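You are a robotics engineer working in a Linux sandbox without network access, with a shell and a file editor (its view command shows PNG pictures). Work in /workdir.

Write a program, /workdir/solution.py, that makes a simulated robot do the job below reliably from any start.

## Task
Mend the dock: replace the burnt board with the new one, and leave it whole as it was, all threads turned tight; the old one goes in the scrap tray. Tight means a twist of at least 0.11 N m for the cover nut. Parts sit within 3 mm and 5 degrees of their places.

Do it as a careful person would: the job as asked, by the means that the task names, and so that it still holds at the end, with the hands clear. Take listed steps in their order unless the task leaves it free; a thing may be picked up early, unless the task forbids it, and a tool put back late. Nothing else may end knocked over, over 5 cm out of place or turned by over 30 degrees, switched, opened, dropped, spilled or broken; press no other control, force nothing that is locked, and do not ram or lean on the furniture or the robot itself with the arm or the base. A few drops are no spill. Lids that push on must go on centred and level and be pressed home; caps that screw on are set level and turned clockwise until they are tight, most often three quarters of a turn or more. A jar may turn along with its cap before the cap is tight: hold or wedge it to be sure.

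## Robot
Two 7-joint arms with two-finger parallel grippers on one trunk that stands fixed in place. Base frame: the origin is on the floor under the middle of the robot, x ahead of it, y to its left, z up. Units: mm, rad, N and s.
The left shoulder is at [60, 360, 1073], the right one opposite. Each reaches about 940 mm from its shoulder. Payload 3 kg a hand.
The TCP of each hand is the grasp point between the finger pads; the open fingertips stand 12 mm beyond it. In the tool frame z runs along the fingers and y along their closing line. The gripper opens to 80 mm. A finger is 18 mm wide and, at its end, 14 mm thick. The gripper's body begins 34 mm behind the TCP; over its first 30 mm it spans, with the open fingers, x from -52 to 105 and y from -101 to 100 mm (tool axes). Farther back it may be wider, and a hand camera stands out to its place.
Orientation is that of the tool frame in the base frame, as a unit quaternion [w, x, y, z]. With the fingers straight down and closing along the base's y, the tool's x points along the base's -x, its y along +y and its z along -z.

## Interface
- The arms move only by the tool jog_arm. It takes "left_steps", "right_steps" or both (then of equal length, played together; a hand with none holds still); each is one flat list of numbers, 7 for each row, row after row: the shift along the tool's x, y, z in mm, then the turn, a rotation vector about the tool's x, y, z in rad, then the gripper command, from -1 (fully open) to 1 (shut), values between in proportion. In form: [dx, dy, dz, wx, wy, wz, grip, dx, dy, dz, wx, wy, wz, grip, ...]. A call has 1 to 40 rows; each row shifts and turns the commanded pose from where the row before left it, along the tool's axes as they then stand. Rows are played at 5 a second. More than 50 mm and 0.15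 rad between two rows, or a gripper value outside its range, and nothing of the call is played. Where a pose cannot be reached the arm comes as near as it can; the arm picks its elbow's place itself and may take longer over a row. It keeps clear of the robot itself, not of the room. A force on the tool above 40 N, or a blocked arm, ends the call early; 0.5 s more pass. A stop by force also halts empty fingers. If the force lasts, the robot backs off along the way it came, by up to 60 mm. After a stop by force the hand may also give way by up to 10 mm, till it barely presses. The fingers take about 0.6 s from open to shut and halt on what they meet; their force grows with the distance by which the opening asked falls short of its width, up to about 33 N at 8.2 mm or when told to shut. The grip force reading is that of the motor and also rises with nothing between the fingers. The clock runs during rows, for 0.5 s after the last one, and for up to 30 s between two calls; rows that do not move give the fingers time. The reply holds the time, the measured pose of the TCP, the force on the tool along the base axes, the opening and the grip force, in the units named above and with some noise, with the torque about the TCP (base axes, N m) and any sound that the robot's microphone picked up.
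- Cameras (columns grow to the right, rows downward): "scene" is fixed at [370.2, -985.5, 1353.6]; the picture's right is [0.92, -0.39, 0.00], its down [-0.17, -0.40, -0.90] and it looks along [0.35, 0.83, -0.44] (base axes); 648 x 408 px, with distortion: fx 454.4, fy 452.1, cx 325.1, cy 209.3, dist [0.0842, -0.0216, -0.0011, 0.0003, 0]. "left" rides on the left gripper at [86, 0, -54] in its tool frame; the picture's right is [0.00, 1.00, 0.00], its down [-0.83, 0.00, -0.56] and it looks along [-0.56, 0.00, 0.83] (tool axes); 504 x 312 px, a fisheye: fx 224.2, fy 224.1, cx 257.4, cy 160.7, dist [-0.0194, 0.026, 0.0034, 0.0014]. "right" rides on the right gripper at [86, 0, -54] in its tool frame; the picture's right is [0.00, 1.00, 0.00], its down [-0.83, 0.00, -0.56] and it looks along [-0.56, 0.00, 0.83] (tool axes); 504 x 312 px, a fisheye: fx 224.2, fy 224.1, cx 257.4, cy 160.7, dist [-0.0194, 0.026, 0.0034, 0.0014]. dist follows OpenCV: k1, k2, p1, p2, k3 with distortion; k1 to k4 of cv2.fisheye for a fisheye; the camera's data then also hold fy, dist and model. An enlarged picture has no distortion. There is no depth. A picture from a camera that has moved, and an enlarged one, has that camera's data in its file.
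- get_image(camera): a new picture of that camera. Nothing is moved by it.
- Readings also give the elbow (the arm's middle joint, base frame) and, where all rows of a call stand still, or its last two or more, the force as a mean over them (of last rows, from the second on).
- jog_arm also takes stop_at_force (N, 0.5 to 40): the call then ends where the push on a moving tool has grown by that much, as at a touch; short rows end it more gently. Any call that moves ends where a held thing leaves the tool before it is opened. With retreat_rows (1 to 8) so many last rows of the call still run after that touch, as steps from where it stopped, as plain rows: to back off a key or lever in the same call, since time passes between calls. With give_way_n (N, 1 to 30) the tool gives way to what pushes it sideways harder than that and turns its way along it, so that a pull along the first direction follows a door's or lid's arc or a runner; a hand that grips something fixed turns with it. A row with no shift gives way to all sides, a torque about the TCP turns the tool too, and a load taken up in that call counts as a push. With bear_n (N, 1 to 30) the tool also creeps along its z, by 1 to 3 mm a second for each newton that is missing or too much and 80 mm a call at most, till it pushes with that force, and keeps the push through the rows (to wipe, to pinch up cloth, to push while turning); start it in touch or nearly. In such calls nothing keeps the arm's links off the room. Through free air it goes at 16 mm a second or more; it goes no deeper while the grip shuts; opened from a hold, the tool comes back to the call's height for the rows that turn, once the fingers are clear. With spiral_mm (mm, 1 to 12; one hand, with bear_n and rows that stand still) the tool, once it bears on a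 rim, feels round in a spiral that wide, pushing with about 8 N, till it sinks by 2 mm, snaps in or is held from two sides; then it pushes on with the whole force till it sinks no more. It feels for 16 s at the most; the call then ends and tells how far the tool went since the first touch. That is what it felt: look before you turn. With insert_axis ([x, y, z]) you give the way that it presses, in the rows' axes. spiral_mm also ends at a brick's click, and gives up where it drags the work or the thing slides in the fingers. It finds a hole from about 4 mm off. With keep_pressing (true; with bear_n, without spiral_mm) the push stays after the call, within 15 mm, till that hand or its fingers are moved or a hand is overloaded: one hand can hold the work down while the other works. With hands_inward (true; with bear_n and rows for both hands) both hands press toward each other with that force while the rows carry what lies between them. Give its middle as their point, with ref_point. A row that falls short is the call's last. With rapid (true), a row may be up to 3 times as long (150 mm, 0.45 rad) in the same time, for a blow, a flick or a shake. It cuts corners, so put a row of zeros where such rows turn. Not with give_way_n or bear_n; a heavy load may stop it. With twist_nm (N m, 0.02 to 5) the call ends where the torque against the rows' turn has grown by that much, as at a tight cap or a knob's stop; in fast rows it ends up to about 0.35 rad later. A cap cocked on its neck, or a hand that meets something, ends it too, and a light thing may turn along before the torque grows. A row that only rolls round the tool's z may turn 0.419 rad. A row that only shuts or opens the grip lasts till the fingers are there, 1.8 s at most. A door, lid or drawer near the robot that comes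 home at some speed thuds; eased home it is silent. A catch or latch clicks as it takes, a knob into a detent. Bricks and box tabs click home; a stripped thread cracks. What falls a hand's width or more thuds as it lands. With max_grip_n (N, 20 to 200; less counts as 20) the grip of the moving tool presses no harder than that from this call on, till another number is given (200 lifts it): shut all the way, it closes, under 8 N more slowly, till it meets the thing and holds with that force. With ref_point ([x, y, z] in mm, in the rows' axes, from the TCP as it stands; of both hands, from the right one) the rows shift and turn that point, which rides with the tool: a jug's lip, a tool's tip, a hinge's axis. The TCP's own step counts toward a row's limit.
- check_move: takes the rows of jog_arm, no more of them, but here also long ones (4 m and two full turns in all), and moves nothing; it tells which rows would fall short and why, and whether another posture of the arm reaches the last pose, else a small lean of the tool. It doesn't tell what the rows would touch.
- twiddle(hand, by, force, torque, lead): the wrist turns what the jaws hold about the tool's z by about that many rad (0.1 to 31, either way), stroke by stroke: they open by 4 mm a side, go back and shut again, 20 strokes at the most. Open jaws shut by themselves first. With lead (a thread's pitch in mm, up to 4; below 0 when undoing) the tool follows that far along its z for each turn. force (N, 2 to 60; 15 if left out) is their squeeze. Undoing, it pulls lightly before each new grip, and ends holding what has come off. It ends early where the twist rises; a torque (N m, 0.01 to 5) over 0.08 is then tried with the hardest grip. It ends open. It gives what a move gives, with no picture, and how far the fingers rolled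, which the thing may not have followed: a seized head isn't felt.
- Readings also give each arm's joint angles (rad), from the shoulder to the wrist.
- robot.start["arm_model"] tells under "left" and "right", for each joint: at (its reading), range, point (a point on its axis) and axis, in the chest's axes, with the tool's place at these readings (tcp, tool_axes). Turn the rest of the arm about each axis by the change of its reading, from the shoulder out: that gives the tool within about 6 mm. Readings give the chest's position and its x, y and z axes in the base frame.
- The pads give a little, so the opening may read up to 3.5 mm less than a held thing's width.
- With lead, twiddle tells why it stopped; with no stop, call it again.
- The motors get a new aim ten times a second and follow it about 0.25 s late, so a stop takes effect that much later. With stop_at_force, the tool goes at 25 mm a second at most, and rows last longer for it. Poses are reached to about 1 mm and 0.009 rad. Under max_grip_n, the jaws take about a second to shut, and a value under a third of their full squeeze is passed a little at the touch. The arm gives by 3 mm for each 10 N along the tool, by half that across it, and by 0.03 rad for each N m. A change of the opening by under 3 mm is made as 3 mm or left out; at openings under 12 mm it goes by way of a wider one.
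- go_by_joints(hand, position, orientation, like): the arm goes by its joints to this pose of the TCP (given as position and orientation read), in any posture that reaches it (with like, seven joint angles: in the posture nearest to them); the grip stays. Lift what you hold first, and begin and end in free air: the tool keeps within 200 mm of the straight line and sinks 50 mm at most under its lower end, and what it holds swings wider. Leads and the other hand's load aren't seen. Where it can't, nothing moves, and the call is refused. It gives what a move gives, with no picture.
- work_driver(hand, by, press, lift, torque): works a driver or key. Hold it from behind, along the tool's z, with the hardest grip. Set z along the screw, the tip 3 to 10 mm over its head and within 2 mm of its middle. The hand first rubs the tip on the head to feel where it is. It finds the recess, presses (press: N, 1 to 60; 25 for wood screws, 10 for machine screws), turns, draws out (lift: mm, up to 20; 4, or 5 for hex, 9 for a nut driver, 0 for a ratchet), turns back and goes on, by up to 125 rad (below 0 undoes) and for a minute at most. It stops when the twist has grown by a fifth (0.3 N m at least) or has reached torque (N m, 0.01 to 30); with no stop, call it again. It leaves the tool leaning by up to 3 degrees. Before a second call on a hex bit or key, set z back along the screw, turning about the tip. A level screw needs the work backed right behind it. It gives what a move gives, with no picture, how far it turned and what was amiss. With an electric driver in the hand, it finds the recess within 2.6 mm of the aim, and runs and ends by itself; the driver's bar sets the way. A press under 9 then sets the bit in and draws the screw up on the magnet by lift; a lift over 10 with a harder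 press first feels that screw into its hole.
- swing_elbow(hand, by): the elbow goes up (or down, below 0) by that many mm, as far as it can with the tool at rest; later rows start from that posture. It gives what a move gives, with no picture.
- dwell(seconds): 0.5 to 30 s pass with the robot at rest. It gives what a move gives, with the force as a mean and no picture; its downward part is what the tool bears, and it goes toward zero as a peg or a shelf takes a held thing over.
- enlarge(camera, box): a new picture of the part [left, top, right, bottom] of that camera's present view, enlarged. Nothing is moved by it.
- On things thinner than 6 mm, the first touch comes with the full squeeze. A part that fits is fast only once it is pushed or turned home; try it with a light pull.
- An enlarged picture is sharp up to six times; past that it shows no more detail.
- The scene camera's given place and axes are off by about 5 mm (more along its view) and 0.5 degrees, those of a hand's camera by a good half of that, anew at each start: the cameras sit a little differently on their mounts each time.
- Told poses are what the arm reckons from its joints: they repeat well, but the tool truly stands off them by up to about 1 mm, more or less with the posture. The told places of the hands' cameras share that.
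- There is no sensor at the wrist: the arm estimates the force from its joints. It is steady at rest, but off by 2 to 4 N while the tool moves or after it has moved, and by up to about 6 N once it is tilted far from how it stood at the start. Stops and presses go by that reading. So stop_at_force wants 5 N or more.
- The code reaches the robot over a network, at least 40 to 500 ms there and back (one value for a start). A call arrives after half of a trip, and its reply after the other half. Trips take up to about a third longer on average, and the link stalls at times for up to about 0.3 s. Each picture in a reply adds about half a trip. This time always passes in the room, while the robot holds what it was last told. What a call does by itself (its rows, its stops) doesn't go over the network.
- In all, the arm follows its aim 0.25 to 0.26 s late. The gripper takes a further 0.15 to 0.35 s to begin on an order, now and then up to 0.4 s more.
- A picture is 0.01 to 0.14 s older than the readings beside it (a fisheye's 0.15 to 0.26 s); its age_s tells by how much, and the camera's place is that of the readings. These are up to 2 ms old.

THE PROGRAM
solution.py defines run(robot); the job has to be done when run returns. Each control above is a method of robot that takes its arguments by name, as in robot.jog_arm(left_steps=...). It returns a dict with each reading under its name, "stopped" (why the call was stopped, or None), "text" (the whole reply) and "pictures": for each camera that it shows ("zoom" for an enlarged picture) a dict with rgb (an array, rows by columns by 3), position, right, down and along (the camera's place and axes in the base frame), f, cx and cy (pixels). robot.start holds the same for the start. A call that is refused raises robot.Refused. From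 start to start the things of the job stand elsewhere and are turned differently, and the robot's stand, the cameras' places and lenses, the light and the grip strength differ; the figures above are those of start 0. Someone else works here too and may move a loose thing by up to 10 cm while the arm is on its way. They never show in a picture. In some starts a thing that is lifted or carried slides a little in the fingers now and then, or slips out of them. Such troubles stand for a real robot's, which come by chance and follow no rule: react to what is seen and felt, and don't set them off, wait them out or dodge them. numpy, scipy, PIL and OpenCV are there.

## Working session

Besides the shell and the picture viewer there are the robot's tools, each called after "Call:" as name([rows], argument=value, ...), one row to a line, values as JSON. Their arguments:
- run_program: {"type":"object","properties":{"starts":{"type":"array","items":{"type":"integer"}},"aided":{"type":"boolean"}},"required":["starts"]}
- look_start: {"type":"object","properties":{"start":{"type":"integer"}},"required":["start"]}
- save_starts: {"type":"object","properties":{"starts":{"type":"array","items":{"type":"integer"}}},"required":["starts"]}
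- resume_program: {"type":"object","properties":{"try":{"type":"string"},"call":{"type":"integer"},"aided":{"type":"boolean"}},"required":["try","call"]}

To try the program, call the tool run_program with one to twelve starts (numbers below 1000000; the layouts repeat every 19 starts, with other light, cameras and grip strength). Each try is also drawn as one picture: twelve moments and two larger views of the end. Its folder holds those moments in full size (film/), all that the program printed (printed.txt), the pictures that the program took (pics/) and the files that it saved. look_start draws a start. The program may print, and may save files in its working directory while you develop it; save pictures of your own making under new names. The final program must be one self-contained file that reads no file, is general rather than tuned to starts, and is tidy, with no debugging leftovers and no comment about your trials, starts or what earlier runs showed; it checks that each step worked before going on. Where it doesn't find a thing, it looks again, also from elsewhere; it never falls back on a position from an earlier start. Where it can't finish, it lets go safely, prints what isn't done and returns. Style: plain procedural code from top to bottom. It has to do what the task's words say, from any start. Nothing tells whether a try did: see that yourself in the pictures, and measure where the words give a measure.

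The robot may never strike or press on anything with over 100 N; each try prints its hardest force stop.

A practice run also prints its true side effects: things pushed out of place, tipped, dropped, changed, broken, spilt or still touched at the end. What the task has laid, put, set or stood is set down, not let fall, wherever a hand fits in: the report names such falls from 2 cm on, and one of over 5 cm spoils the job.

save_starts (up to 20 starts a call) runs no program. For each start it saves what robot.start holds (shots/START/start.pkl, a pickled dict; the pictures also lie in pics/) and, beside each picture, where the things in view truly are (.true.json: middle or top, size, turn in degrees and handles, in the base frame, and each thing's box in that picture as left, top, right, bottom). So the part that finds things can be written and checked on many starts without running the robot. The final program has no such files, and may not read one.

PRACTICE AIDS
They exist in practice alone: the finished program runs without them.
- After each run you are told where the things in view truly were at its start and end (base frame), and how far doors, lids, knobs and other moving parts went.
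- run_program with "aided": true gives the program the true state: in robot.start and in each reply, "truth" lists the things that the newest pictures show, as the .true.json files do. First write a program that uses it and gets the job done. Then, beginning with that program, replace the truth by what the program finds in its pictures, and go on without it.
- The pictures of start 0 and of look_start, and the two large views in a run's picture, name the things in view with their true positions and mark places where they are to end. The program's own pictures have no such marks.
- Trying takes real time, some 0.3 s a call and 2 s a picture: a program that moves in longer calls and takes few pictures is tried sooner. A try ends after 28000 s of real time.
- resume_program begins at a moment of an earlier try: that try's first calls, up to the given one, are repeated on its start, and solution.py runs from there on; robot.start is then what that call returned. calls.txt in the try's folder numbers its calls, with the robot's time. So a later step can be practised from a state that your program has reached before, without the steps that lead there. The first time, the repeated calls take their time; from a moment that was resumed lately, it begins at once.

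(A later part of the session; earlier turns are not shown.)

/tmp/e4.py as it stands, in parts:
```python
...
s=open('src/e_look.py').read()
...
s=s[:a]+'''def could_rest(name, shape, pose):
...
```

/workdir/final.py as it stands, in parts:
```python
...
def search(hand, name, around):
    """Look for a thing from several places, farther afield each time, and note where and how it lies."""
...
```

Call:
run_program(starts=[133,134,135,136,137,138,139,140,141,142,143,144])

```text
start 133: the program ran to its end; ended at 1451 s after 361 calls; force stops 0; side effects: none; picture: runs/046_start133/film.png
truly, at the start (base frame, mm): dock housing middle [756.0, 119.0, 881.0], turned -96.0 degrees; new board middle [849.0, 306.0, 866.0], turned 170.0 degrees; dock cover middle [756.0, 119.0, 904.0], turned -96.0 degrees; cover nut middle [762.0, 175.0, 902.0], turned -96.0 degrees; cover nut middle [749.0, 64.0, 902.0], turned -96.0 degrees; scrap tray top [764.0, -65.0, 862.0], turned -91.0 degrees; scrap tray middle [764.0, -65.0, 870.0], turned -91.0 degrees; repair mat middle [765.0, 103.0, 854.0], turned -91.0 degrees; dock leaflet middle [783.0, -472.0, 983.0], turned -88.0 degrees; foam pad middle [767.0, 263.0, 862.0], turned -91.0 degrees
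truly, at the end (base frame, mm): dock housing middle [753.0, 118.0, 881.0], turned -96.0 degrees; new board middle [754.0, 118.0, 876.0], turned -96.0 degrees; shield can middle [753.0, 118.0, 876.0], turned -97.0 degrees; dock cover middle [753.0, 119.0, 904.0], turned -96.0 degrees; cover nut middle [759.0, 174.0, 902.0], turned 134.0 degrees; cover nut middle [747.0, 62.0, 902.0], turned -141.0 degrees; burnt board middle [761.0, -72.0, 870.0], turned 93.0 degrees; scrap tray top [764.0, -65.0, 862.0], turned -91.0 degrees; dock leaflet middle [783.0, -472.0, 983.0], turned -88.0 degrees
truly, parts that move: escape key switch slides from 0 (shut) to 0 (open) mm: -0 at the start, -0 to -0 on the way, -0 at the end; tilde key switch slides from 0 (shut) to 0 (open) mm: -0 at the start, -0 to -0 on the way, -0 at the end; rewind key switch slides from 0 (shut) to 0 (open) mm: -0 at the start, -0 to -0 on the way, -0 at the end; tab key switch slides from 0 (shut) to 0 (open) mm: -0 at the start, -0 to -0 on the way, -0 at the end; quote key switch slides from 0 (shut) to 0 (open) mm: -0 at the start, -0 to -0 on the way, -0 at the end; menu key switch slides from 0 (shut) to 0 (open) mm: -0 at the start, -0 to -0 on the way, -0 at the end; one key switch slides from 0 (shut) to 0 (open) mm: -0 at the start, -0 to -0 on the way, -0 at the end; up key switch slides from 0 (shut) to 0 (open) mm: -0 at the start, -0 to -0 on the way, -0 at the end
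The dock is mended.
real 1635

start 134: the program ran to its end; ended at 1389 s after 336 calls; force stops 0; side effects: none; picture: runs/046_start134/film.png
truly, at the start (base frame, mm): dock housing middle [653.0, 141.0, 881.0], turned -95.0 degrees; new board middle [640.0, 359.0, 866.0], turned -21.0 degrees; dock cover middle [653.0, 141.0, 904.0], turned -95.0 degrees; cover nut middle [658.0, 196.0, 902.0], turned -95.0 degrees; cover nut middle [648.0, 85.0, 902.0], turned -95.0 degrees; scrap tray top [611.0, -26.0, 862.0], turned -152.0 degrees; scrap tray middle [611.0, -26.0, 870.0], turned -152.0 degrees; foam pad middle [633.0, 287.0, 862.0], turned -90.0 degrees; repair mat middle [634.0, 127.0, 854.0], turned -90.0 degrees; needle file middle [781.0, 109.0, 855.0], turned -90.0 degrees; dock leaflet middle [629.0, -429.0, 983.0], turned -89.0 degrees; front panel middle [880.0, 17.0, 856.0], turned -86.0 degrees; keyboard circuit board middle [846.0, 123.0, 857.0], turned -88.0 degrees; trackpad module middle [900.0, 29.0, 862.0], turned -89.0 degrees; trackpad module middle [901.0, 20.0, 863.0], turned -48.0 degrees; antistatic zip bag middle [919.0, 16.0, 857.0], turned -86.0 degrees
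truly, at the end (base frame, mm): dock housing middle [656.0, 140.0, 881.0], turned -95.0 degrees; dock cover middle [657.0, 140.0, 904.0], turned -94.0 degrees; cover nut middle [661.0, 196.0, 902.0], turned -140.0 degrees; cover nut middle [652.0, 84.0, 902.0], turned 35.0 degrees; burnt board middle [607.0, -26.0, 870.0], turned -106.0 degrees; scrap tray top [612.0, -26.0, 862.0], turned -152.0 degrees; dock leaflet middle [629.0, -429.0, 983.0], turned -89.0 degrees; foam pad middle [634.0, 287.0, 862.0], turned -90.0 degrees
truly, parts that move: tilde key switch slides from 0 (shut) to 0 (open) mm: -0 at the start, -0 to -0 on the way, -0 at the end; escape key switch slides from 0 (shut) to 0 (open) mm: -0 at the start, -0 to -0 on the way, -0 at the end; quote key switch slides from 0 (shut) to 0 (open) mm: -0 at the start, -0 to -0 on the way, -0 at the end; function key switch slides from 0 (shut) to 0 (open) mm: -0 at the start, -0 to -0 on the way, -0 at the end; tab key switch slides from 0 (shut) to 0 (open) mm: -0 at the start, -0 to -0 on the way, -0 at the end; rewind key switch slides from 0 (shut) to 0 (open) mm: -0 at the start, -0 to -0 on the way, -0 at the end; menu key switch slides from 0 (shut) to 0 (open) mm: -0 at the start, -0 to -0 on the way, -0 at the end; one key switch slides from 0 (shut) to 0 (open) mm: -0 at the start, -0 to -0 on the way, -0 at the end
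The dock is mended.
real 1548

start 135: the program ran to its end; ended at 1355 s after 379 calls; force stops 0; side effects: none; picture: runs/046_start135/film.png
truly, at the start (base frame, mm): dock housing middle [640.0, -55.0, 881.0], turned -97.0 degrees; new board middle [699.0, 86.0, 866.0], turned -105.0 degrees; dock cover middle [640.0, -55.0, 904.0], turned -97.0 degrees; cover nut middle [647.0, 1.0, 902.0], turned -97.0 degrees; cover nut middle [634.0, -110.0, 902.0], turned -97.0 degrees; scrap tray top [626.0, -210.0, 862.0], turned -95.0 degrees; foam pad middle [654.0, 117.0, 862.0], turned -95.0 degrees; scrap tray middle [626.0, -210.0, 870.0], turned -95.0 degrees; repair mat middle [640.0, -43.0, 854.0], turned -95.0 degrees; dock leaflet middle [634.0, -588.0, 983.0], turned -94.0 degrees; printed spacer block middle [820.0, 200.0, 857.0], turned -85.0 degrees; needle file middle [781.0, -41.0, 855.0], turned -90.0 degrees; cover glass middle [820.0, 360.0, 851.0], turned -94.0 degrees
truly, at the end (base frame, mm): dock housing middle [639.0, -54.0, 881.0], turned -97.0 degrees; new board middle [638.0, -54.0, 876.0], turned -97.0 degrees; shield can middle [638.0, -55.0, 876.0], turned -97.0 degrees; dock cover middle [639.0, -54.0, 904.0], turned -97.0 degrees; cover nut middle [645.0, 1.0, 902.0], turned -130.0 degrees; cover nut middle [632.0, -110.0, 902.0], turned 135.0 degrees; burnt board middle [614.0, -202.0, 870.0], turned -95.0 degrees; scrap tray top [626.0, -210.0, 862.0], turned -95.0 degrees; dock leaflet middle [634.0, -588.0, 983.0], turned -94.0 degrees
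truly, parts that move: quote key switch slides from 0 (shut) to 0 (open) mm: -0 at the start, -0 to -0 on the way, -0 at the end; tilde key switch slides from 0 (shut) to 0 (open) mm: -0 at the start, -0 to -0 on the way, -0 at the end; function key switch slides from 0 (shut) to 0 (open) mm: -0 at the start, -0 to -0 on the way, -0 at the end; tab key switch slides from 0 (shut) to 0 (open) mm: -0 at the start, -0 to -0 on the way, -0 at the end; escape key switch slides from 0 (shut) to 0 (open) mm: -0 at the start, -0 to -0 on the way, -0 at the end; shift key switch slides from 0 (shut) to 0 (open) mm: -0 at the start, -0 to -0 on the way, -0 at the end; one key switch slides from 0 (shut) to 0 (open) mm: -0 at the start, -0 to -0 on the way, -0 at the end; a key switch slides from 0 (shut) to 0 (open) mm: -0 at the start, -0 to -0 on the way, -0 at the end
Setback: the cover slipped out of the fingers.
Setback: the shield slipped out of the fingers.
The dock is mended.
real 1527

start 136: the program ran to its end; ended at 1367 s after 344 calls; force stops 0; side effects: none; picture: runs/046_start136/film.png
truly, at the start (base frame, mm): dock housing middle [744.0, 137.0, 881.0], turned -85.0 degrees; new board middle [788.0, 355.0, 866.0], turned 14.0 degrees; dock cover middle [744.0, 137.0, 904.0], turned -85.0 degrees; cover nut middle [739.0, 193.0, 902.0], turned -85.0 degrees; cover nut middle [749.0, 81.0, 902.0], turned -85.0 degrees; scrap tray top [746.0, -9.0, 862.0], turned 179.0 degrees; scrap tray middle [746.0, -9.0, 870.0], turned 179.0 degrees; dock leaflet middle [721.0, -356.0, 983.0], turned -89.0 degrees; repair mat middle [728.0, 130.0, 854.0], turned -88.0 degrees; foam pad middle [723.0, 289.0, 862.0], turned -88.0 degrees
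truly, at the end (base frame, mm): dock housing middle [743.0, 137.0, 881.0], turned -84.0 degrees; dock cover middle [742.0, 137.0, 904.0], turned -84.0 degrees; cover nut middle [737.0, 193.0, 902.0], turned -149.0 degrees; cover nut middle [748.0, 81.0, 902.0], turned -139.0 degrees; burnt board middle [730.0, -9.0, 870.0], turned -90.0 degrees; scrap tray top [746.0, -9.0, 862.0], turned 179.0 degrees; dock leaflet middle [721.0, -356.0, 983.0], turned -89.0 degrees
truly, parts that move: function key switch slides from 0 (shut) to 0 (open) mm: -0 at the start, -0 to -0 on the way, -0 at the end; quote key switch slides from 0 (shut) to 0 (open) mm: -0 at the start, -0 to -0 on the way, -0 at the end; tilde key switch slides from 0 (shut) to 0 (open) mm: -0 at the start, -0 to -0 on the way, -0 at the end; shift key switch slides from 0 (shut) to 0 (open) mm: -0 at the start, -0 to -0 on the way, -0 at the end; tab key switch slides from 0 (shut) to 0 (open) mm: -0 at the start, -0 to -0 on the way, -0 at the end; escape key switch slides from 0 (shut) to 0 (open) mm: -0 at the start, -0 to -0 on the way, -0 at the end; a key switch slides from 0 (shut) to 0 (open) mm: -0 at the start, -0 to -0 on the way, -0 at the end; alt key switch slides from 0 (shut) to 0 (open) mm: -0 at the start, -0 to -0 on the way, -0 at the end
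The dock is mended.
real 1482

start 137: the program ran to its end; ended at 1253 s after 336 calls; force stops 0; side effects: none; picture: runs/046_start137/film.png
truly, at the start (base frame, mm): dock housing middle [794.0, 198.0, 881.0], turned -90.0 degrees; new board middle [867.0, 352.0, 866.0], turned -77.0 degrees; dock cover middle [794.0, 198.0, 904.0], turned -90.0 degrees; cover nut middle [793.0, 254.0, 902.0], turned -90.0 degrees; cover nut middle [794.0, 142.0, 902.0], turned -90.0 degrees; scrap tray top [768.0, 50.0, 862.0], turned -175.0 degrees; dock leaflet middle [771.0, -380.0, 983.0], turned -91.0 degrees; scrap tray middle [768.0, 50.0, 870.0], turned -175.0 degrees
truly, at the end (base frame, mm): dock housing middle [793.0, 199.0, 881.0], turned -90.0 degrees; dock cover middle [792.0, 199.0, 904.0], turned -90.0 degrees; cover nut middle [793.0, 255.0, 902.0], turned -138.0 degrees; cover nut middle [792.0, 143.0, 902.0], turned -146.0 degrees; burnt board middle [763.0, 50.0, 870.0], turned -90.0 degrees; scrap tray top [768.0, 50.0, 862.0], turned -175.0 degrees; dock leaflet middle [771.0, -380.0, 983.0], turned -91.0 degrees
truly, parts that move: escape key switch slides from 0 (shut) to 0 (open) mm: -0 at the start, -0 to -0 on the way, -0 at the end; tilde key switch slides from 0 (shut) to 0 (open) mm: -0 at the start, -0 to -0 on the way, -0 at the end; tab key switch slides from 0 (shut) to 0 (open) mm: -0 at the start, -0 to -0 on the way, -0 at the end; rewind key switch slides from 0 (shut) to 0 (open) mm: -0 at the start, -0 to -0 on the way, -0 at the end; quote key switch slides from 0 (shut) to 0 (open) mm: -0 at the start, -0 to -0 on the way, -0 at the end; menu key switch slides from 0 (shut) to 0 (open) mm: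 -0 at the start, -0 to -0 on the way, -0 at the end; up key switch slides from 0 (shut) to 0 (open) mm: -0 at the start, -0 to -0 on the way, -0 at the end; down key switch slides from 0 (shut) to 0 (open) mm: -0 at the start, -0 to -0 on the way, -0 at the end
The dock is mended.
real 1439

start 138: the program ran to its end; ended at 1370 s after 366 calls; force stops 0; side effects: none; picture: runs/046_start138/film.png
truly, at the start (base frame, mm): dock housing middle [612.0, 59.0, 881.0], turned -96.0 degrees; new board middle [630.0, 251.0, 872.0], turned -40.0 degrees; dock cover middle [612.0, 59.0, 904.0], turned -96.0 degrees; cover nut middle [618.0, 115.0, 902.0], turned -96.0 degrees; cover nut middle [607.0, 4.0, 902.0], turned -96.0 degrees; scrap tray top [594.0, -91.0, 862.0], turned 90.0 degrees; scrap tray middle [594.0, -91.0, 870.0], turned 90.0 degrees; foam pad middle [616.0, 201.0, 862.0], turned -91.0 degrees; dock leaflet middle [616.0, -490.0, 983.0], turned -91.0 degrees; repair mat middle [614.0, 41.0, 854.0], turned -91.0 degrees; needle file middle [781.0, 9.0, 855.0], turned -90.0 degrees; front panel middle [880.0, -83.0, 856.0], turned -86.0 degrees; printed spacer block middle [820.0, 250.0, 857.0], turned -85.0 degrees
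truly, at the end (base frame, mm): dock housing middle [611.0, 60.0, 881.0], turned -95.0 degrees; dock cover middle [611.0, 60.0, 904.0], turned -95.0 degrees; cover nut middle [615.0, 116.0, 902.0], turned -138.0 degrees; cover nut middle [606.0, 4.0, 902.0], turned -150.0 degrees; burnt board middle [598.0, -94.0, 870.0], turned -97.0 degrees; scrap tray top [594.0, -91.0, 862.0], turned 90.0 degrees; dock leaflet middle [616.0, -490.0, 983.0], turned -91.0 degrees
truly, parts that move: escape key switch slides from 0 (shut) to 0 (open) mm: -0 at the start, -0 to -0 on the way, -0 at the end; tilde key switch slides from 0 (shut) to 0 (open) mm: -0 at the start, -0 to -0 on the way, -0 at the end; tab key switch slides from 0 (shut) to 0 (open) mm: -0 at the start, -0 to -0 on the way, -0 at the end; quote key switch slides from 0 (shut) to 0 (open) mm: -0 at the start, -0 to -0 on the way, -0 at the end; one key switch slides from 0 (shut) to 0 (open) mm: -0 at the start, -0 to -0 on the way, -0 at the end; shift key switch slides from 0 (shut) to 0 (open) mm: -0 at the start, -0 to -0 on the way, -0 at the end; alcohol spray trigger turns from 0 (shut) to 20 (open) degrees: -0 at the start, -0 to -0 on the way, -0 at the end; function key switch slides from 0 (shut) to 0 (open) mm: -0 at the start, -0 to -0 on the way, -0 at the end
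Setback: the fingers met something on their way down to the cover.
The dock is mended.
real 1499

start 139: the program ran to its end; ended at 1368 s after 372 calls; force stops 0; side effects: none; picture: runs/046_start139/film.png
truly, at the start (base frame, mm): dock housing middle [674.0, 34.0, 881.0], turned -93.0 degrees; new board middle [774.0, -8.0, 864.0], turned -166.0 degrees; dock cover middle [674.0, 34.0, 904.0], turned -93.0 degrees; cover nut middle [677.0, 90.0, 902.0], turned -93.0 degrees; cover nut middle [671.0, -22.0, 902.0], turned -93.0 degrees; scrap tray top [720.0, -134.0, 862.0], turned 61.0 degrees; scrap tray middle [720.0, -134.0, 870.0], turned 61.0 degrees; dock leaflet middle [681.0, -497.0, 983.0], turned -89.0 degrees; foam pad middle [689.0, 162.0, 862.0], turned -94.0 degrees; repair mat middle [676.0, 2.0, 854.0], turned -94.0 degrees; printed spacer block middle [870.0, 250.0, 857.0], turned -85.0 degrees; cover glass middle [870.0, 410.0, 851.0], turned -94.0 degrees; front panel middle [930.0, -83.0, 856.0], turned -86.0 degrees; needle file middle [831.0, 9.0, 855.0], turned -90.0 degrees
truly, at the end (base frame, mm): dock housing middle [670.0, 35.0, 881.0], turned -93.0 degrees; new board middle [670.0, 34.0, 876.0], turned -94.0 degrees; shield can middle [670.0, 34.0, 876.0], turned -94.0 degrees; dock cover middle [670.0, 35.0, 904.0], turned -93.0 degrees; cover nut middle [673.0, 91.0, 902.0], turned -136.0 degrees; cover nut middle [667.0, -21.0, 902.0], turned -142.0 degrees; burnt board middle [720.0, -130.0, 870.0], turned 105.0 degrees; scrap tray top [720.0, -134.0, 862.0], turned 61.0 degrees; dock leaflet middle [681.0, -497.0, 983.0], turned -89.0 degrees
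truly, parts that move: escape key switch slides from 0 (shut) to 0 (open) mm: -0 at the start, -0 to -0 on the way, -0 at the end; tilde key switch slides from 0 (shut) to 0 (open) mm: -0 at the start, -0 to -0 on the way, -0 at the end; tab key switch slides from 0 (shut) to 0 (open) mm: -0 at the start, -0 to -0 on the way, -0 at the end; quote key switch slides from 0 (shut) to 0 (open) mm: -0 at the start, -0 to -0 on the way, -0 at the end; rewind key switch slides from 0 (shut) to 0 (open) mm: -0 at the start, -0 to -0 on the way, -0 at the end; shift key switch slides from 0 (shut) to 0 (open) mm: -0 at the start, -0 to -0 on the way, -0 at the end; function key switch slides from 0 (shut) to 0 (open) mm: -0 at the start, -0 to -0 on the way, -0 at the end; control key switch slides from 0 (shut) to 0 (open) mm: -0 at the start, -0 to -0 on the way, -0 at the end
The dock is mended.
real 1559

start 140: the program ran to its end; ended at 1547 s after 368 calls; force stops 0; side effects: none; picture: runs/046_start140/film.png
truly, at the start (base frame, mm): dock housing middle [727.0, -22.0, 881.0], turned -89.0 degrees; new board middle [645.0, 121.0, 866.0], turned 22.0 degrees; dock cover middle [727.0, -22.0, 904.0], turned -89.0 degrees; cover nut middle [726.0, 34.0, 902.0], turned -89.0 degrees; cover nut middle [728.0, -78.0, 902.0], turned -89.0 degrees; scrap tray top [744.0, -171.0, 862.0], turned -86.0 degrees; dock leaflet middle [732.0, -499.0, 983.0], turned -94.0 degrees; scrap tray middle [744.0, -171.0, 870.0], turned -86.0 degrees; foam pad middle [722.0, 156.0, 862.0], turned -86.0 degrees; repair mat middle [733.0, -4.0, 854.0], turned -86.0 degrees
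truly, at the end (base frame, mm): dock housing middle [726.0, -22.0, 881.0], turned -88.0 degrees; shield can middle [726.0, -22.0, 876.0], turned -88.0 degrees; dock cover middle [726.0, -22.0, 904.0], turned -88.0 degrees; cover nut middle [724.0, 34.0, 902.0], turned -138.0 degrees; cover nut middle [728.0, -78.0, 902.0], turned 37.0 degrees; burnt board middle [753.0, -175.0, 870.0], turned 96.0 degrees; scrap tray top [745.0, -171.0, 862.0], turned -86.0 degrees; dock leaflet middle [732.0, -499.0, 983.0], turned -94.0 degrees
truly, parts that move: function key switch slides from 0 (shut) to 0 (open) mm: -0 at the start, -0 to -0 on the way, -0 at the end; quote key switch slides from 0 (shut) to 0 (open) mm: -0 at the start, -0 to -0 on the way, -0 at the end; shift key switch slides from 0 (shut) to 0 (open) mm: -0 at the start, -0 to -0 on the way, -0 at the end; tilde key switch slides from 0 (shut) to 0 (open) mm: -0 at the start, -0 to -0 on the way, -0 at the end; tab key switch slides from 0 (shut) to 0 (open) mm: -0 at the start, -0 to -0 on the way, -0 at the end; escape key switch slides from 0 (shut) to 0 (open) mm: -0 at the start, -0 to -0 on the way, -0 at the end; rewind key switch slides from 0 (shut) to 0 (open) mm: -0 at the start, -0 to -0 on the way, -0 at the end
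Setback: the cover lies otherwise than planned for.
The dock is mended.
real 1652

start 141: the program ran to its end; ended at 1320 s after 355 calls; force stops 0; side effects: none; picture: runs/046_start141/film.png
truly, at the start (base frame, mm): dock housing middle [721.0, 21.0, 881.0], turned -90.0 degrees; new board middle [727.0, 281.0, 858.0], turned -156.0 degrees; dock cover middle [721.0, 21.0, 904.0], turned -90.0 degrees; cover nut middle [721.0, 77.0, 902.0], turned -90.0 degrees; cover nut middle [720.0, -35.0, 902.0], turned -90.0 degrees; scrap tray top [690.0, -135.0, 862.0], turned 71.0 degrees; foam pad middle [745.0, 162.0, 862.0], turned -92.0 degrees; scrap tray middle [690.0, -135.0, 870.0], turned 71.0 degrees; repair mat middle [738.0, 2.0, 854.0], turned -92.0 degrees
truly, at the end (base frame, mm): dock housing middle [719.0, 21.0, 881.0], turned -92.0 degrees; dock cover middle [718.0, 21.0, 904.0], turned -92.0 degrees; cover nut middle [721.0, 77.0, 902.0], turned -136.0 degrees; cover nut middle [716.0, -35.0, 902.0], turned 156.0 degrees; burnt board middle [681.0, -123.0, 870.0], turned -111.0 degrees; scrap tray top [690.0, -135.0, 862.0], turned 71.0 degrees; dock leaflet middle [750.0, -512.0, 983.0], turned -91.0 degrees
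truly, parts that move: tilde key switch slides from 0 (shut) to 0 (open) mm: -0 at the start, -0 to -0 on the way, -0 at the end; escape key switch slides from 0 (shut) to 0 (open) mm: -0 at the start, -0 to -0 on the way, -0 at the end; quote key switch slides from 0 (shut) to 0 (open) mm: -0 at the start, -0 to -0 on the way, -0 at the end; tab key switch slides from 0 (shut) to 0 (open) mm: -0 at the start, -0 to -0 on the way, -0 at the end; function key switch slides from 0 (shut) to 0 (open) mm: -0 at the start, -0 to -0 on the way, -0 at the end; shift key switch slides from 0 (shut) to 0 (open) mm: -0 at the start, -0 to -0 on the way, -0 at the end; control key switch slides from 0 (shut) to 0 (open) mm: -0 at the start, -0 to -0 on the way, -0 at the end; z key switch slides from 0 (shut) to 0 (open) mm: -0 at the start, -0 to -0 on the way, -0 at the end
The dock is mended.
real 1510

start 142: the program ran to its end; ended at 1420 s after 367 calls; force stops 0; side effects: none; picture: runs/046_start142/film.png
truly, at the start (base frame, mm): dock housing middle [605.0, 75.0, 881.0], turned -92.0 degrees; new board middle [503.0, 164.0, 866.0], turned 142.0 degrees; dock cover middle [605.0, 75.0, 904.0], turned -92.0 degrees; cover nut middle [607.0, 131.0, 902.0], turned -92.0 degrees; cover nut middle [603.0, 19.0, 902.0], turned -92.0 degrees; scrap tray top [591.0, -127.0, 862.0], turned -90.0 degrees; scrap tray middle [591.0, -127.0, 870.0], turned -90.0 degrees; foam pad middle [591.0, 201.0, 862.0], turned -90.0 degrees; repair mat middle [591.0, 41.0, 854.0], turned -90.0 degrees; printed spacer block middle [770.0, 250.0, 857.0], turned -85.0 degrees; dock leaflet middle [585.0, -510.0, 983.0], turned -90.0 degrees; needle file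 middle [731.0, 9.0, 855.0], turned -90.0 degrees; front panel middle [830.0, -83.0, 856.0], turned -86.0 degrees; cover glass middle [770.0, 410.0, 851.0], turned -94.0 degrees; keyboard circuit board middle [796.0, 23.0, 857.0], turned -88.0 degrees
truly, at the end (base frame, mm): dock housing middle [601.0, 77.0, 881.0], turned -92.0 degrees; dock cover middle [601.0, 77.0, 904.0], turned -92.0 degrees; cover nut middle [603.0, 133.0, 902.0], turned -148.0 degrees; cover nut middle [600.0, 21.0, 902.0], turned 38.0 degrees; burnt board middle [600.0, -131.0, 870.0], turned -94.0 degrees; scrap tray top [591.0, -127.0, 862.0], turned -90.0 degrees; dock leaflet middle [585.0, -510.0, 983.0], turned -90.0 degrees
truly, parts that move: escape key switch slides from 0 (shut) to 0 (open) mm: -0 at the start, -0 to -0 on the way, -0 at the end; tilde key switch slides from 0 (shut) to 0 (open) mm: -0 at the start, -0 to -0 on the way, -0 at the end; rewind key switch slides from 0 (shut) to 0 (open) mm: -0 at the start, -0 to -0 on the way, -0 at the end; tab key switch slides from 0 (shut) to 0 (open) mm: -0 at the start, -0 to -0 on the way, -0 at the end; menu key switch slides from 0 (shut) to 0 (open) mm: -0 at the start, -0 to -0 on the way, -0 at the end; one key switch slides from 0 (shut) to 0 (open) mm: -0 at the start, -0 to -0 on the way, -0 at the end; up key switch slides from 0 (shut) to 0 (open) mm: -0 at the start, -0 to -0 on the way, -0 at the end; quieter key switch slides from 0 (shut) to 0 (open) mm: -0 at the start, -0 to -0 on the way, -0 at the end
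Setback: the cover slipped out of the fingers.
The dock is mended.
real 1568

start 143: the program ran to its end; ended at 1299 s after 359 calls; force stops 0; side effects: none; picture: runs/046_start143/film.png
truly, at the start (base frame, mm): dock housing middle [628.0, 68.0, 881.0], turned -89.0 degrees; new board middle [665.0, 186.0, 870.0], turned 14.0 degrees; dock cover middle [628.0, 68.0, 904.0], turned -89.0 degrees; cover nut middle [627.0, 124.0, 902.0], turned -89.0 degrees; cover nut middle [629.0, 12.0, 902.0], turned -89.0 degrees; scrap tray top [605.0, -102.0, 862.0], turned -154.0 degrees; foam pad middle [622.0, 198.0, 862.0], turned -86.0 degrees; scrap tray middle [605.0, -102.0, 870.0], turned -154.0 degrees; repair mat middle [635.0, 39.0, 854.0], turned -86.0 degrees; printed spacer block middle [820.0, 250.0, 857.0], turned -85.0 degrees; dock leaflet middle [637.0, -497.0, 983.0], turned -94.0 degrees; cover glass middle [820.0, 410.0, 851.0], turned -94.0 degrees; needle file middle [781.0, 9.0, 855.0], turned -90.0 degrees
truly, at the end (base frame, mm): dock housing middle [625.0, 68.0, 881.0], turned -88.0 degrees; dock cover middle [625.0, 68.0, 904.0], turned -88.0 degrees; cover nut middle [623.0, 124.0, 902.0], turned -148.0 degrees; cover nut middle [627.0, 12.0, 902.0], turned -146.0 degrees; burnt board middle [597.0, -104.0, 870.0], turned -98.0 degrees; scrap tray top [605.0, -102.0, 862.0], turned -154.0 degrees; dock leaflet middle [637.0, -497.0, 983.0], turned -94.0 degrees
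truly, parts that move: escape key switch slides from 0 (shut) to 0 (open) mm: -0 at the start, -0 to -0 on the way, -0 at the end; tilde key switch slides from 0 (shut) to 0 (open) mm: -0 at the start, -0 to -0 on the way, -0 at the end; rewind key switch slides from 0 (shut) to 0 (open) mm: -0 at the start, -0 to -0 on the way, -0 at the end; tab key switch slides from 0 (shut) to 0 (open) mm: -0 at the start, -0 to -0 on the way, -0 at the end; quote key switch slides from 0 (shut) to 0 (open) mm: -0 at the start, -0 to -0 on the way, -0 at the end; menu key switch slides from 0 (shut) to 0 (open) mm: -0 at the start, -0 to -0 on the way, -0 at the end; one key switch slides from 0 (shut) to 0 (open) mm: -0 at the start, -0 to -0 on the way, -0 at the end; function key switch slides from 0 (shut) to 0 (open) mm: -0 at the start, -0 to -0 on the way, -0 at the end
Setback: the right nut lies otherwise than planned for.
The dock is mended.
real 1515

start 144: the program ran to its end; ended at 1505 s after 372 calls; force stops 0; side effects: none; picture: runs/046_start144/film.png
truly, at the start (base frame, mm): dock housing middle [691.0, -71.0, 881.0], turned -97.0 degrees; new board middle [724.0, 120.0, 872.0], turned -27.0 degrees; dock cover middle [691.0, -71.0, 904.0], turned -97.0 degrees; cover nut middle [698.0, -16.0, 902.0], turned -97.0 degrees; cover nut middle [685.0, -127.0, 902.0], turned -97.0 degrees; scrap tray top [666.0, -231.0, 862.0], turned -95.0 degrees; scrap tray middle [666.0, -231.0, 870.0], turned -95.0 degrees; dock leaflet middle [697.0, -538.0, 983.0], turned -91.0 degrees; foam pad middle [696.0, 96.0, 862.0], turned -95.0 degrees; repair mat middle [681.0, -63.0, 854.0], turned -95.0 degrees
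truly, at the end (base frame, mm): dock housing middle [689.0, -71.0, 881.0], turned -98.0 degrees; new board middle [689.0, -71.0, 876.0], turned -98.0 degrees; shield can middle [688.0, -71.0, 876.0], turned -98.0 degrees; dock cover middle [689.0, -71.0, 904.0], turned -98.0 degrees; cover nut middle [697.0, -16.0, 902.0], turned -146.0 degrees; cover nut middle [681.0, -127.0, 902.0], turned 38.0 degrees; burnt board middle [672.0, -237.0, 870.0], turned 81.0 degrees; scrap tray top [666.0, -231.0, 862.0], turned -95.0 degrees; dock leaflet middle [697.0, -538.0, 983.0], turned -91.0 degrees
truly, parts that move: function key switch slides from 0 (shut) to 0 (open) mm: -0 at the start, -0 to -0 on the way, -0 at the end; quote key switch slides from 0 (shut) to 0 (open) mm: -0 at the start, -0 to -0 on the way, -0 at the end; shift key switch slides from 0 (shut) to 0 (open) mm: -0 at the start, -0 to -0 on the way, -0 at the end; tilde key switch slides from 0 (shut) to 0 (open) mm: -0 at the start, -0 to -0 on the way, -0 at the end; tab key switch slides from 0 (shut) to 0 (open) mm: -0 at the start, -0 to -0 on the way, -0 at the end; escape key switch slides from 0 (shut) to 0 (open) mm: -0 at the start, -0 to -0 on the way, -0 at the end; control key switch slides from 0 (shut) to 0 (open) mm: -0 at the start, -0 to -0 on the way, -0 at the end; x key switch slides from 0 (shut) to 0 (open) mm: -0 at the start, -0 to -0 on the way, -0 at the end
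The dock is mended.
real 1587
```

```bash
cd /workdir && python3 dev/proof.py /tmp/proof46.png $(cd runs; ls -d 046_*) && python3 - <<'E'
import glob,re,numpy as np,collections
ls=[];tw=collections.Counter();snd=[];stops=collections.Counter();seat=[];F=[]
for f in sorted(glob.glob('runs/04[56]*/log.txt')):
    for l in open(f):
        m=re.search(r'leave_stud (\w+) (\S+)/(\S+) q3 (\S+) -> (\S+)/(\S+) q3 (\S+)',l)
        if m: ls.append([abs(float(m[k])) for k in (2,3,4,5,6,7)])
        m=re.search(r' twiddle (-?31) (.*) \S+ \S+ \S+ \S+ y\S+ t',l)
        if m: tw[m[1],m[2][:90]]+=1
        if 'SOUND' in l: snd.append(f[5:17]+l.strip()[:150])
        m=re.search(r'stop: (\S+ ?\S* ?\S*)',l)
        if m: stops['touch' if 'touch' in m[1] else l.split('stop:')[1].strip()[:50]]+=1
        m=re.search(r'F \[(.*)\]',l)
        if m: F.append(np.linalg.norm(eval(m[1])))
        m=re.search(r'SEATED (.*) (True|False) \[(.*)\]',l)
        if m and m[2]=='True': seat.append((m[1],*np.abs([float(x) for x in m[3].split()])))
print('roll before/joint/q3, after: max',np.max(ls,0))
for k,v in tw.items(): print(k,v)
print(*snd,sep='\n');print(stops);print('F',np.percentile(F,[50,90,100]))
for n in ('new board','shield','cover'): print(n,np.max([s[1:] for s in seat if s[0]==n],0))
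E
```

```text
roll before/joint/q3, after: max [180.   164.     0.76 139.   125.     0.74]
('-31', 'None') 56
('-31', 'it has come off its thread and is still held') 28
('31', 'None') 56
('31', 'the twist at the wrist rose to the torque asked for') 27
('31', 'it turns too hard, or the strokes slip, at about 0.23 N m') 1

Counter({'touch': 124, 'the held thing left the tool; the commanded pose i': 3})
F [1.8547237  3.07277714 4.78016736]
new board [0.77 0.81 0.54 0.42 0.61 0.79]
shield [0.61 0.9  0.62 0.25 0.68 0.23]
cover [0.54 0.77 0.73 0.36 0.63 0.48]
```

View /tmp/proof46.png

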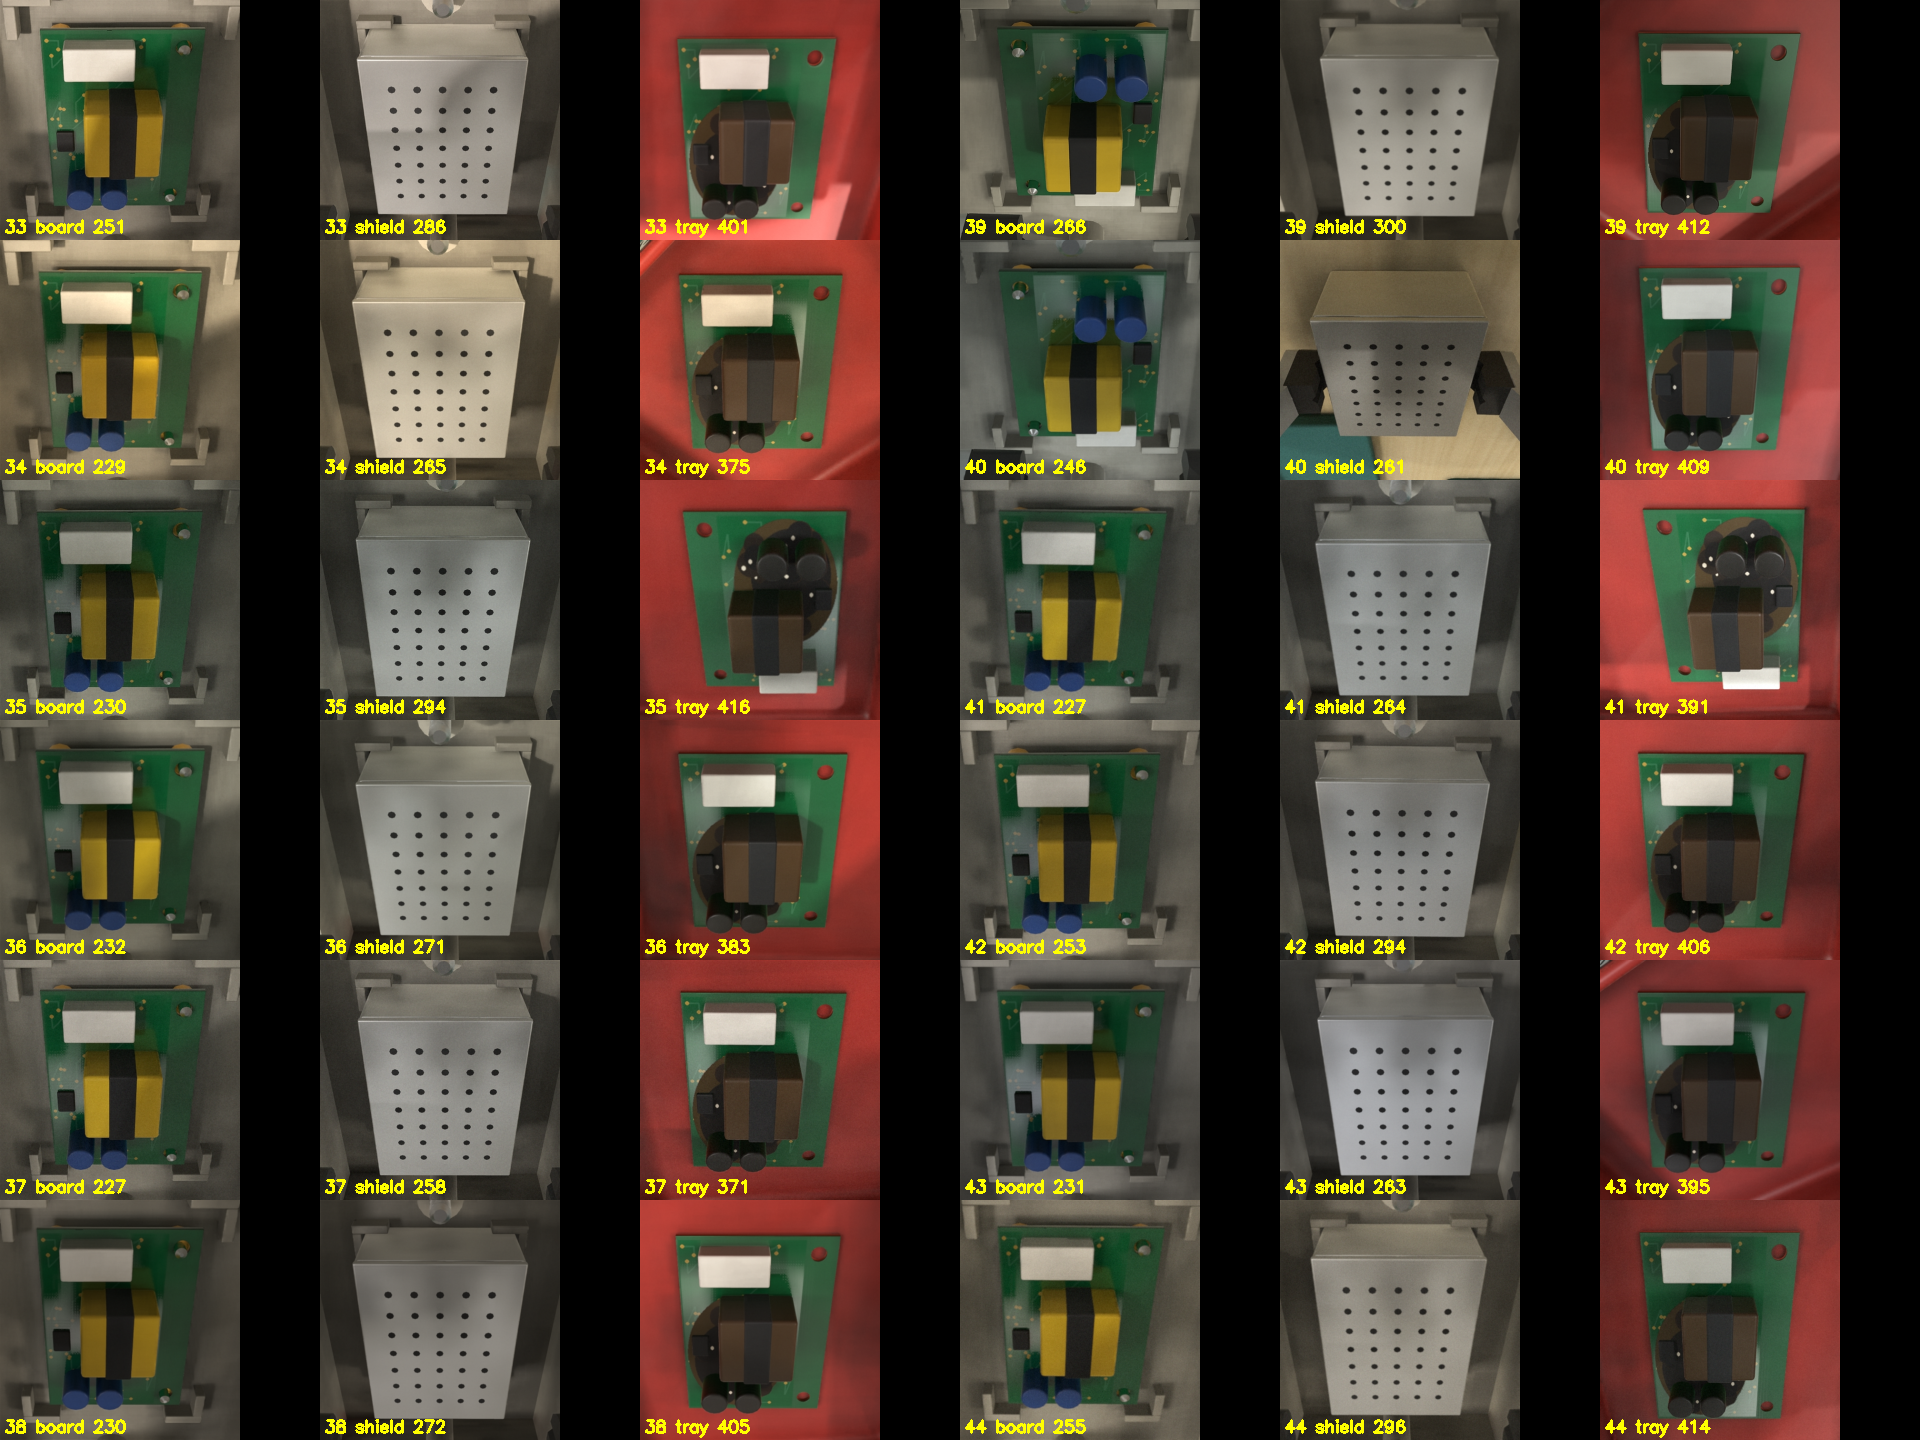

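```bash
cd /workdir && for r in 046_start138 046_start135; do echo == $r; grep -n -B14 -A6 "Setback" runs/$r/log.txt | cut -c1-150 | head -70; done
```

```text
== 046_start138
151- 833.5 fit -> True
152- 833.5 > fit cover c240 q3=-0.31
153- 836.0    fit v66 housing 613.1 59.6 859.0 y-95.2 t0.4 s0.97
154- 838.4    fit v67 housing 613.1 59.6 859.0 y-95.2 t0.4 s0.97
155- 843.7    fit v68 cover 661.8 371.4 850.2 y-95.3 t0.3 s0.98
156- 843.7  > close_on cover {left turn0 op70 odd0.0 tilt0} [661.8 371.4 850.2 y-95.3 t0.0] True c246 q3=-0.46
157- 851.1     stop: touch  662.8 371.6 884.0 y-95.2 t0.7 70.2 F [-0.7, -0.2, 0.7]
158- 852.3      stop: touch  663.4 371.3 884.2 y-95.2 t0.5 70.2 F [-0.6, -0.9, 1.4]
159- 852.3   lower left [661.8 371.4 869.2 y-95.3 t0.0] -> 15.04
160- 855.7     fit v69 cover 667.7 371.6 851.1 y-95.0 t0.4 s0.23
161- 855.7   identify v69 cover [661.83 371.4  850.16] .. None -> (0.23, cover, [667.9 371.5 850.8 y84.9 t0.2])
162- 855.7   > search left cover [661.83 371.4  850.16] c254 q3=-0.44
163- 862.8    identify v71 cover [699.83 375.4  870.95] [855.95 870.95 894.95] -> (0.98, cover, [725.9 366.4 850.7 y85.0 t0.2])
164- 868.2     fit v72 cover 723.7 366.0 850.4 y-95.1 t0.3 s0.98
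165:Setback: the fingers met something on their way down to the cover.
166- 873.8   fit v73 housing 612.9 59.4 858.8 y-95.2 t0.4 s0.98
167- 873.8 > fit cover c262 q3=-0.26
168- 876.2    fit v74 housing 613.1 59.7 858.9 y-95.2 t0.4 s0.97
169- 878.5    fit v75 housing 613.0 59.7 859.0 y-95.2 t0.4 s0.97
170- 884.1    fit v76 cover 723.8 366.2 850.1 y-95.0 t0.3 s0.98
171- 884.1  > close_on cover {left turn0 op70 odd0.0 tilt0} [723.8 366.2 850.1 y-95.0 t0.0] True c268 q3=-0.37
== 046_start135
48- 502.6      stop: touch  586.2 41.5 871.0 y-45.3 t0.3 17.2 F [-0.1, -1.4, 1.2]
49- 502.6   lower left [586.4 41.2 872.2 y-45.0 t0.0] -> -1.19
50- 513.2    fit v24+25 left nut 586.7 41.9 859.1 y-45.3 t0.0 s0.74
51- 513.2  identify v24+25 right nut [586.25  41.54 858.69] .. None -> (0.74, left nut, [586.7 41.9 859.1 y0.0 t0.0])
52- 513.2 unscrew -> True
53- 513.2 > set_aside cover c90 q3=0.43
54- 518.4    fit v26 cover 640.1 -53.7 893.6 y-97.0 t0.6 s0.95
55- 518.4  > move_to_spot cover 2 ways c92 q3=0.31
56- 529.1   choose_spot cover 2 ways None  (0, 0) -> ({left turn0 op70 odd0.0 tilt0}, [688.1 276.0 850.6 y-97.0 t0.0])
57- 534.4     fit v29 cover 640.0 -53.8 893.8 y-97.0 t0.5 s0.95
58- 534.4   > close_on cover {left turn0 op70 odd0.0 tilt0} [688.1 276.0 850.6 y-97.0 t0.0] False c99 q3=0.18
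59- 543.6    lower left [640.0 -53.8 912.8 y-97.0 t0.0] -> 0.12
60- 547.7   > set_down left [688.1 276.0 850.6 y-97.0 t0.0] c106 q3=0.18
61- 554.8      stop: the held thing left the tool; the commanded pose is now the   689.2 276.3 893.2 y-97.3 t0.2 0.0 F [-1.0, -0.3, -1.3]
62:Setback: the cover slipped out of the fingers.
63- 559.6 > search left cover [689.16 276.36 858.58] c110 q3=0.12
64- 565.4  identify v31 cover [685.16 250.36 855.58] [855.58 870.58 894.58] -> (0.99, cover, [686.7 250.6 855.5 y82.0 t3.6])
65- 571.4   fit v32 housing 639.9 -53.5 859.2 y-97.1 t0.3 s0.97
66- 571.4 > set_aside cover c116 q3=0.30
67- 571.4 set_aside -> True
68- 571.4 > set_aside shield c116 q3=0.30
--
117- 723.1    fit v54 housing 640.1 -53.6 859.1 y-97.1 t0.3 s0.97
118- 725.4    fit v55 new board 639.5 -53.3 868.9 y-97.1 t0.4 s0.85
119- 725.4  SEATED new board True [-0.2  -0.56 -0.13  0.13 -0.36  0.  ]
120- 725.4 fit -> True
121- 725.4 > fit shield c201 q3=0.07
122- 727.8    fit v56 housing 639.9 -53.5 859.2 y-97.1 t0.3 s0.97
123- 729.9    fit v57 housing 639.9 -53.4 859.2 y-97.1 t0.3 s0.97
124- 735.0    fit v58 shield 568.8 253.7 851.0 y-97.1 t0.6 s0.96
125- 735.0  > close_on shield {left turn0 op58 odd0.0 tilt0} [568.8 253.7 851.0 y-97.1 t0.0] True c207 q3=-0.03
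126- 744.2   lower left [568.8 253.7 875.5 y-97.1 t0.0] -> -0.10
127- 744.2      fit v59 shield 569.1 254.1 850.8 y-97.1 t0.3 s0.93
128- 744.2   close_range_bias left shield -> [-0.5 0.2 -0.2 y-0.0 t0.3]
129- 748.4  > fit_in_dock left shield c215 q3=-0.03
130- 751.1     stop: the held thing left the tool; the commanded pose is now the   594.6 141.3 904.1 y-97.0 t0.3 31.2 F [-0.7, 1.4, 0.4]
131:Setback: the shield slipped out of the fingers.
132- 755.5 > search left shield [594.64 141.41 859.17] c219 q3=0.00
133- 761.1  identify v61 shield [639.88 -53.36 859.17] [856.17 871.17 895.17] -> (0.48, shield#2, [608.2 -65.3 850.7 y83.8 t1.5])
134- 761.1  identify v62 shield [572.64 175.41 871.17] [856.17 871.17 895.17] -> (0.99, shield, [585.0 175.0 858.9 y83.7 t9.8])
135- 770.5   fit v63 housing 639.8 -53.4 859.1 y-97.1 t0.3 s0.97
136- 770.5 > fit shield c226 q3=0.17
137- 772.6    fit v64 housing 639.9 -53.5 859.1 y-97.1 t0.3 s0.97
```

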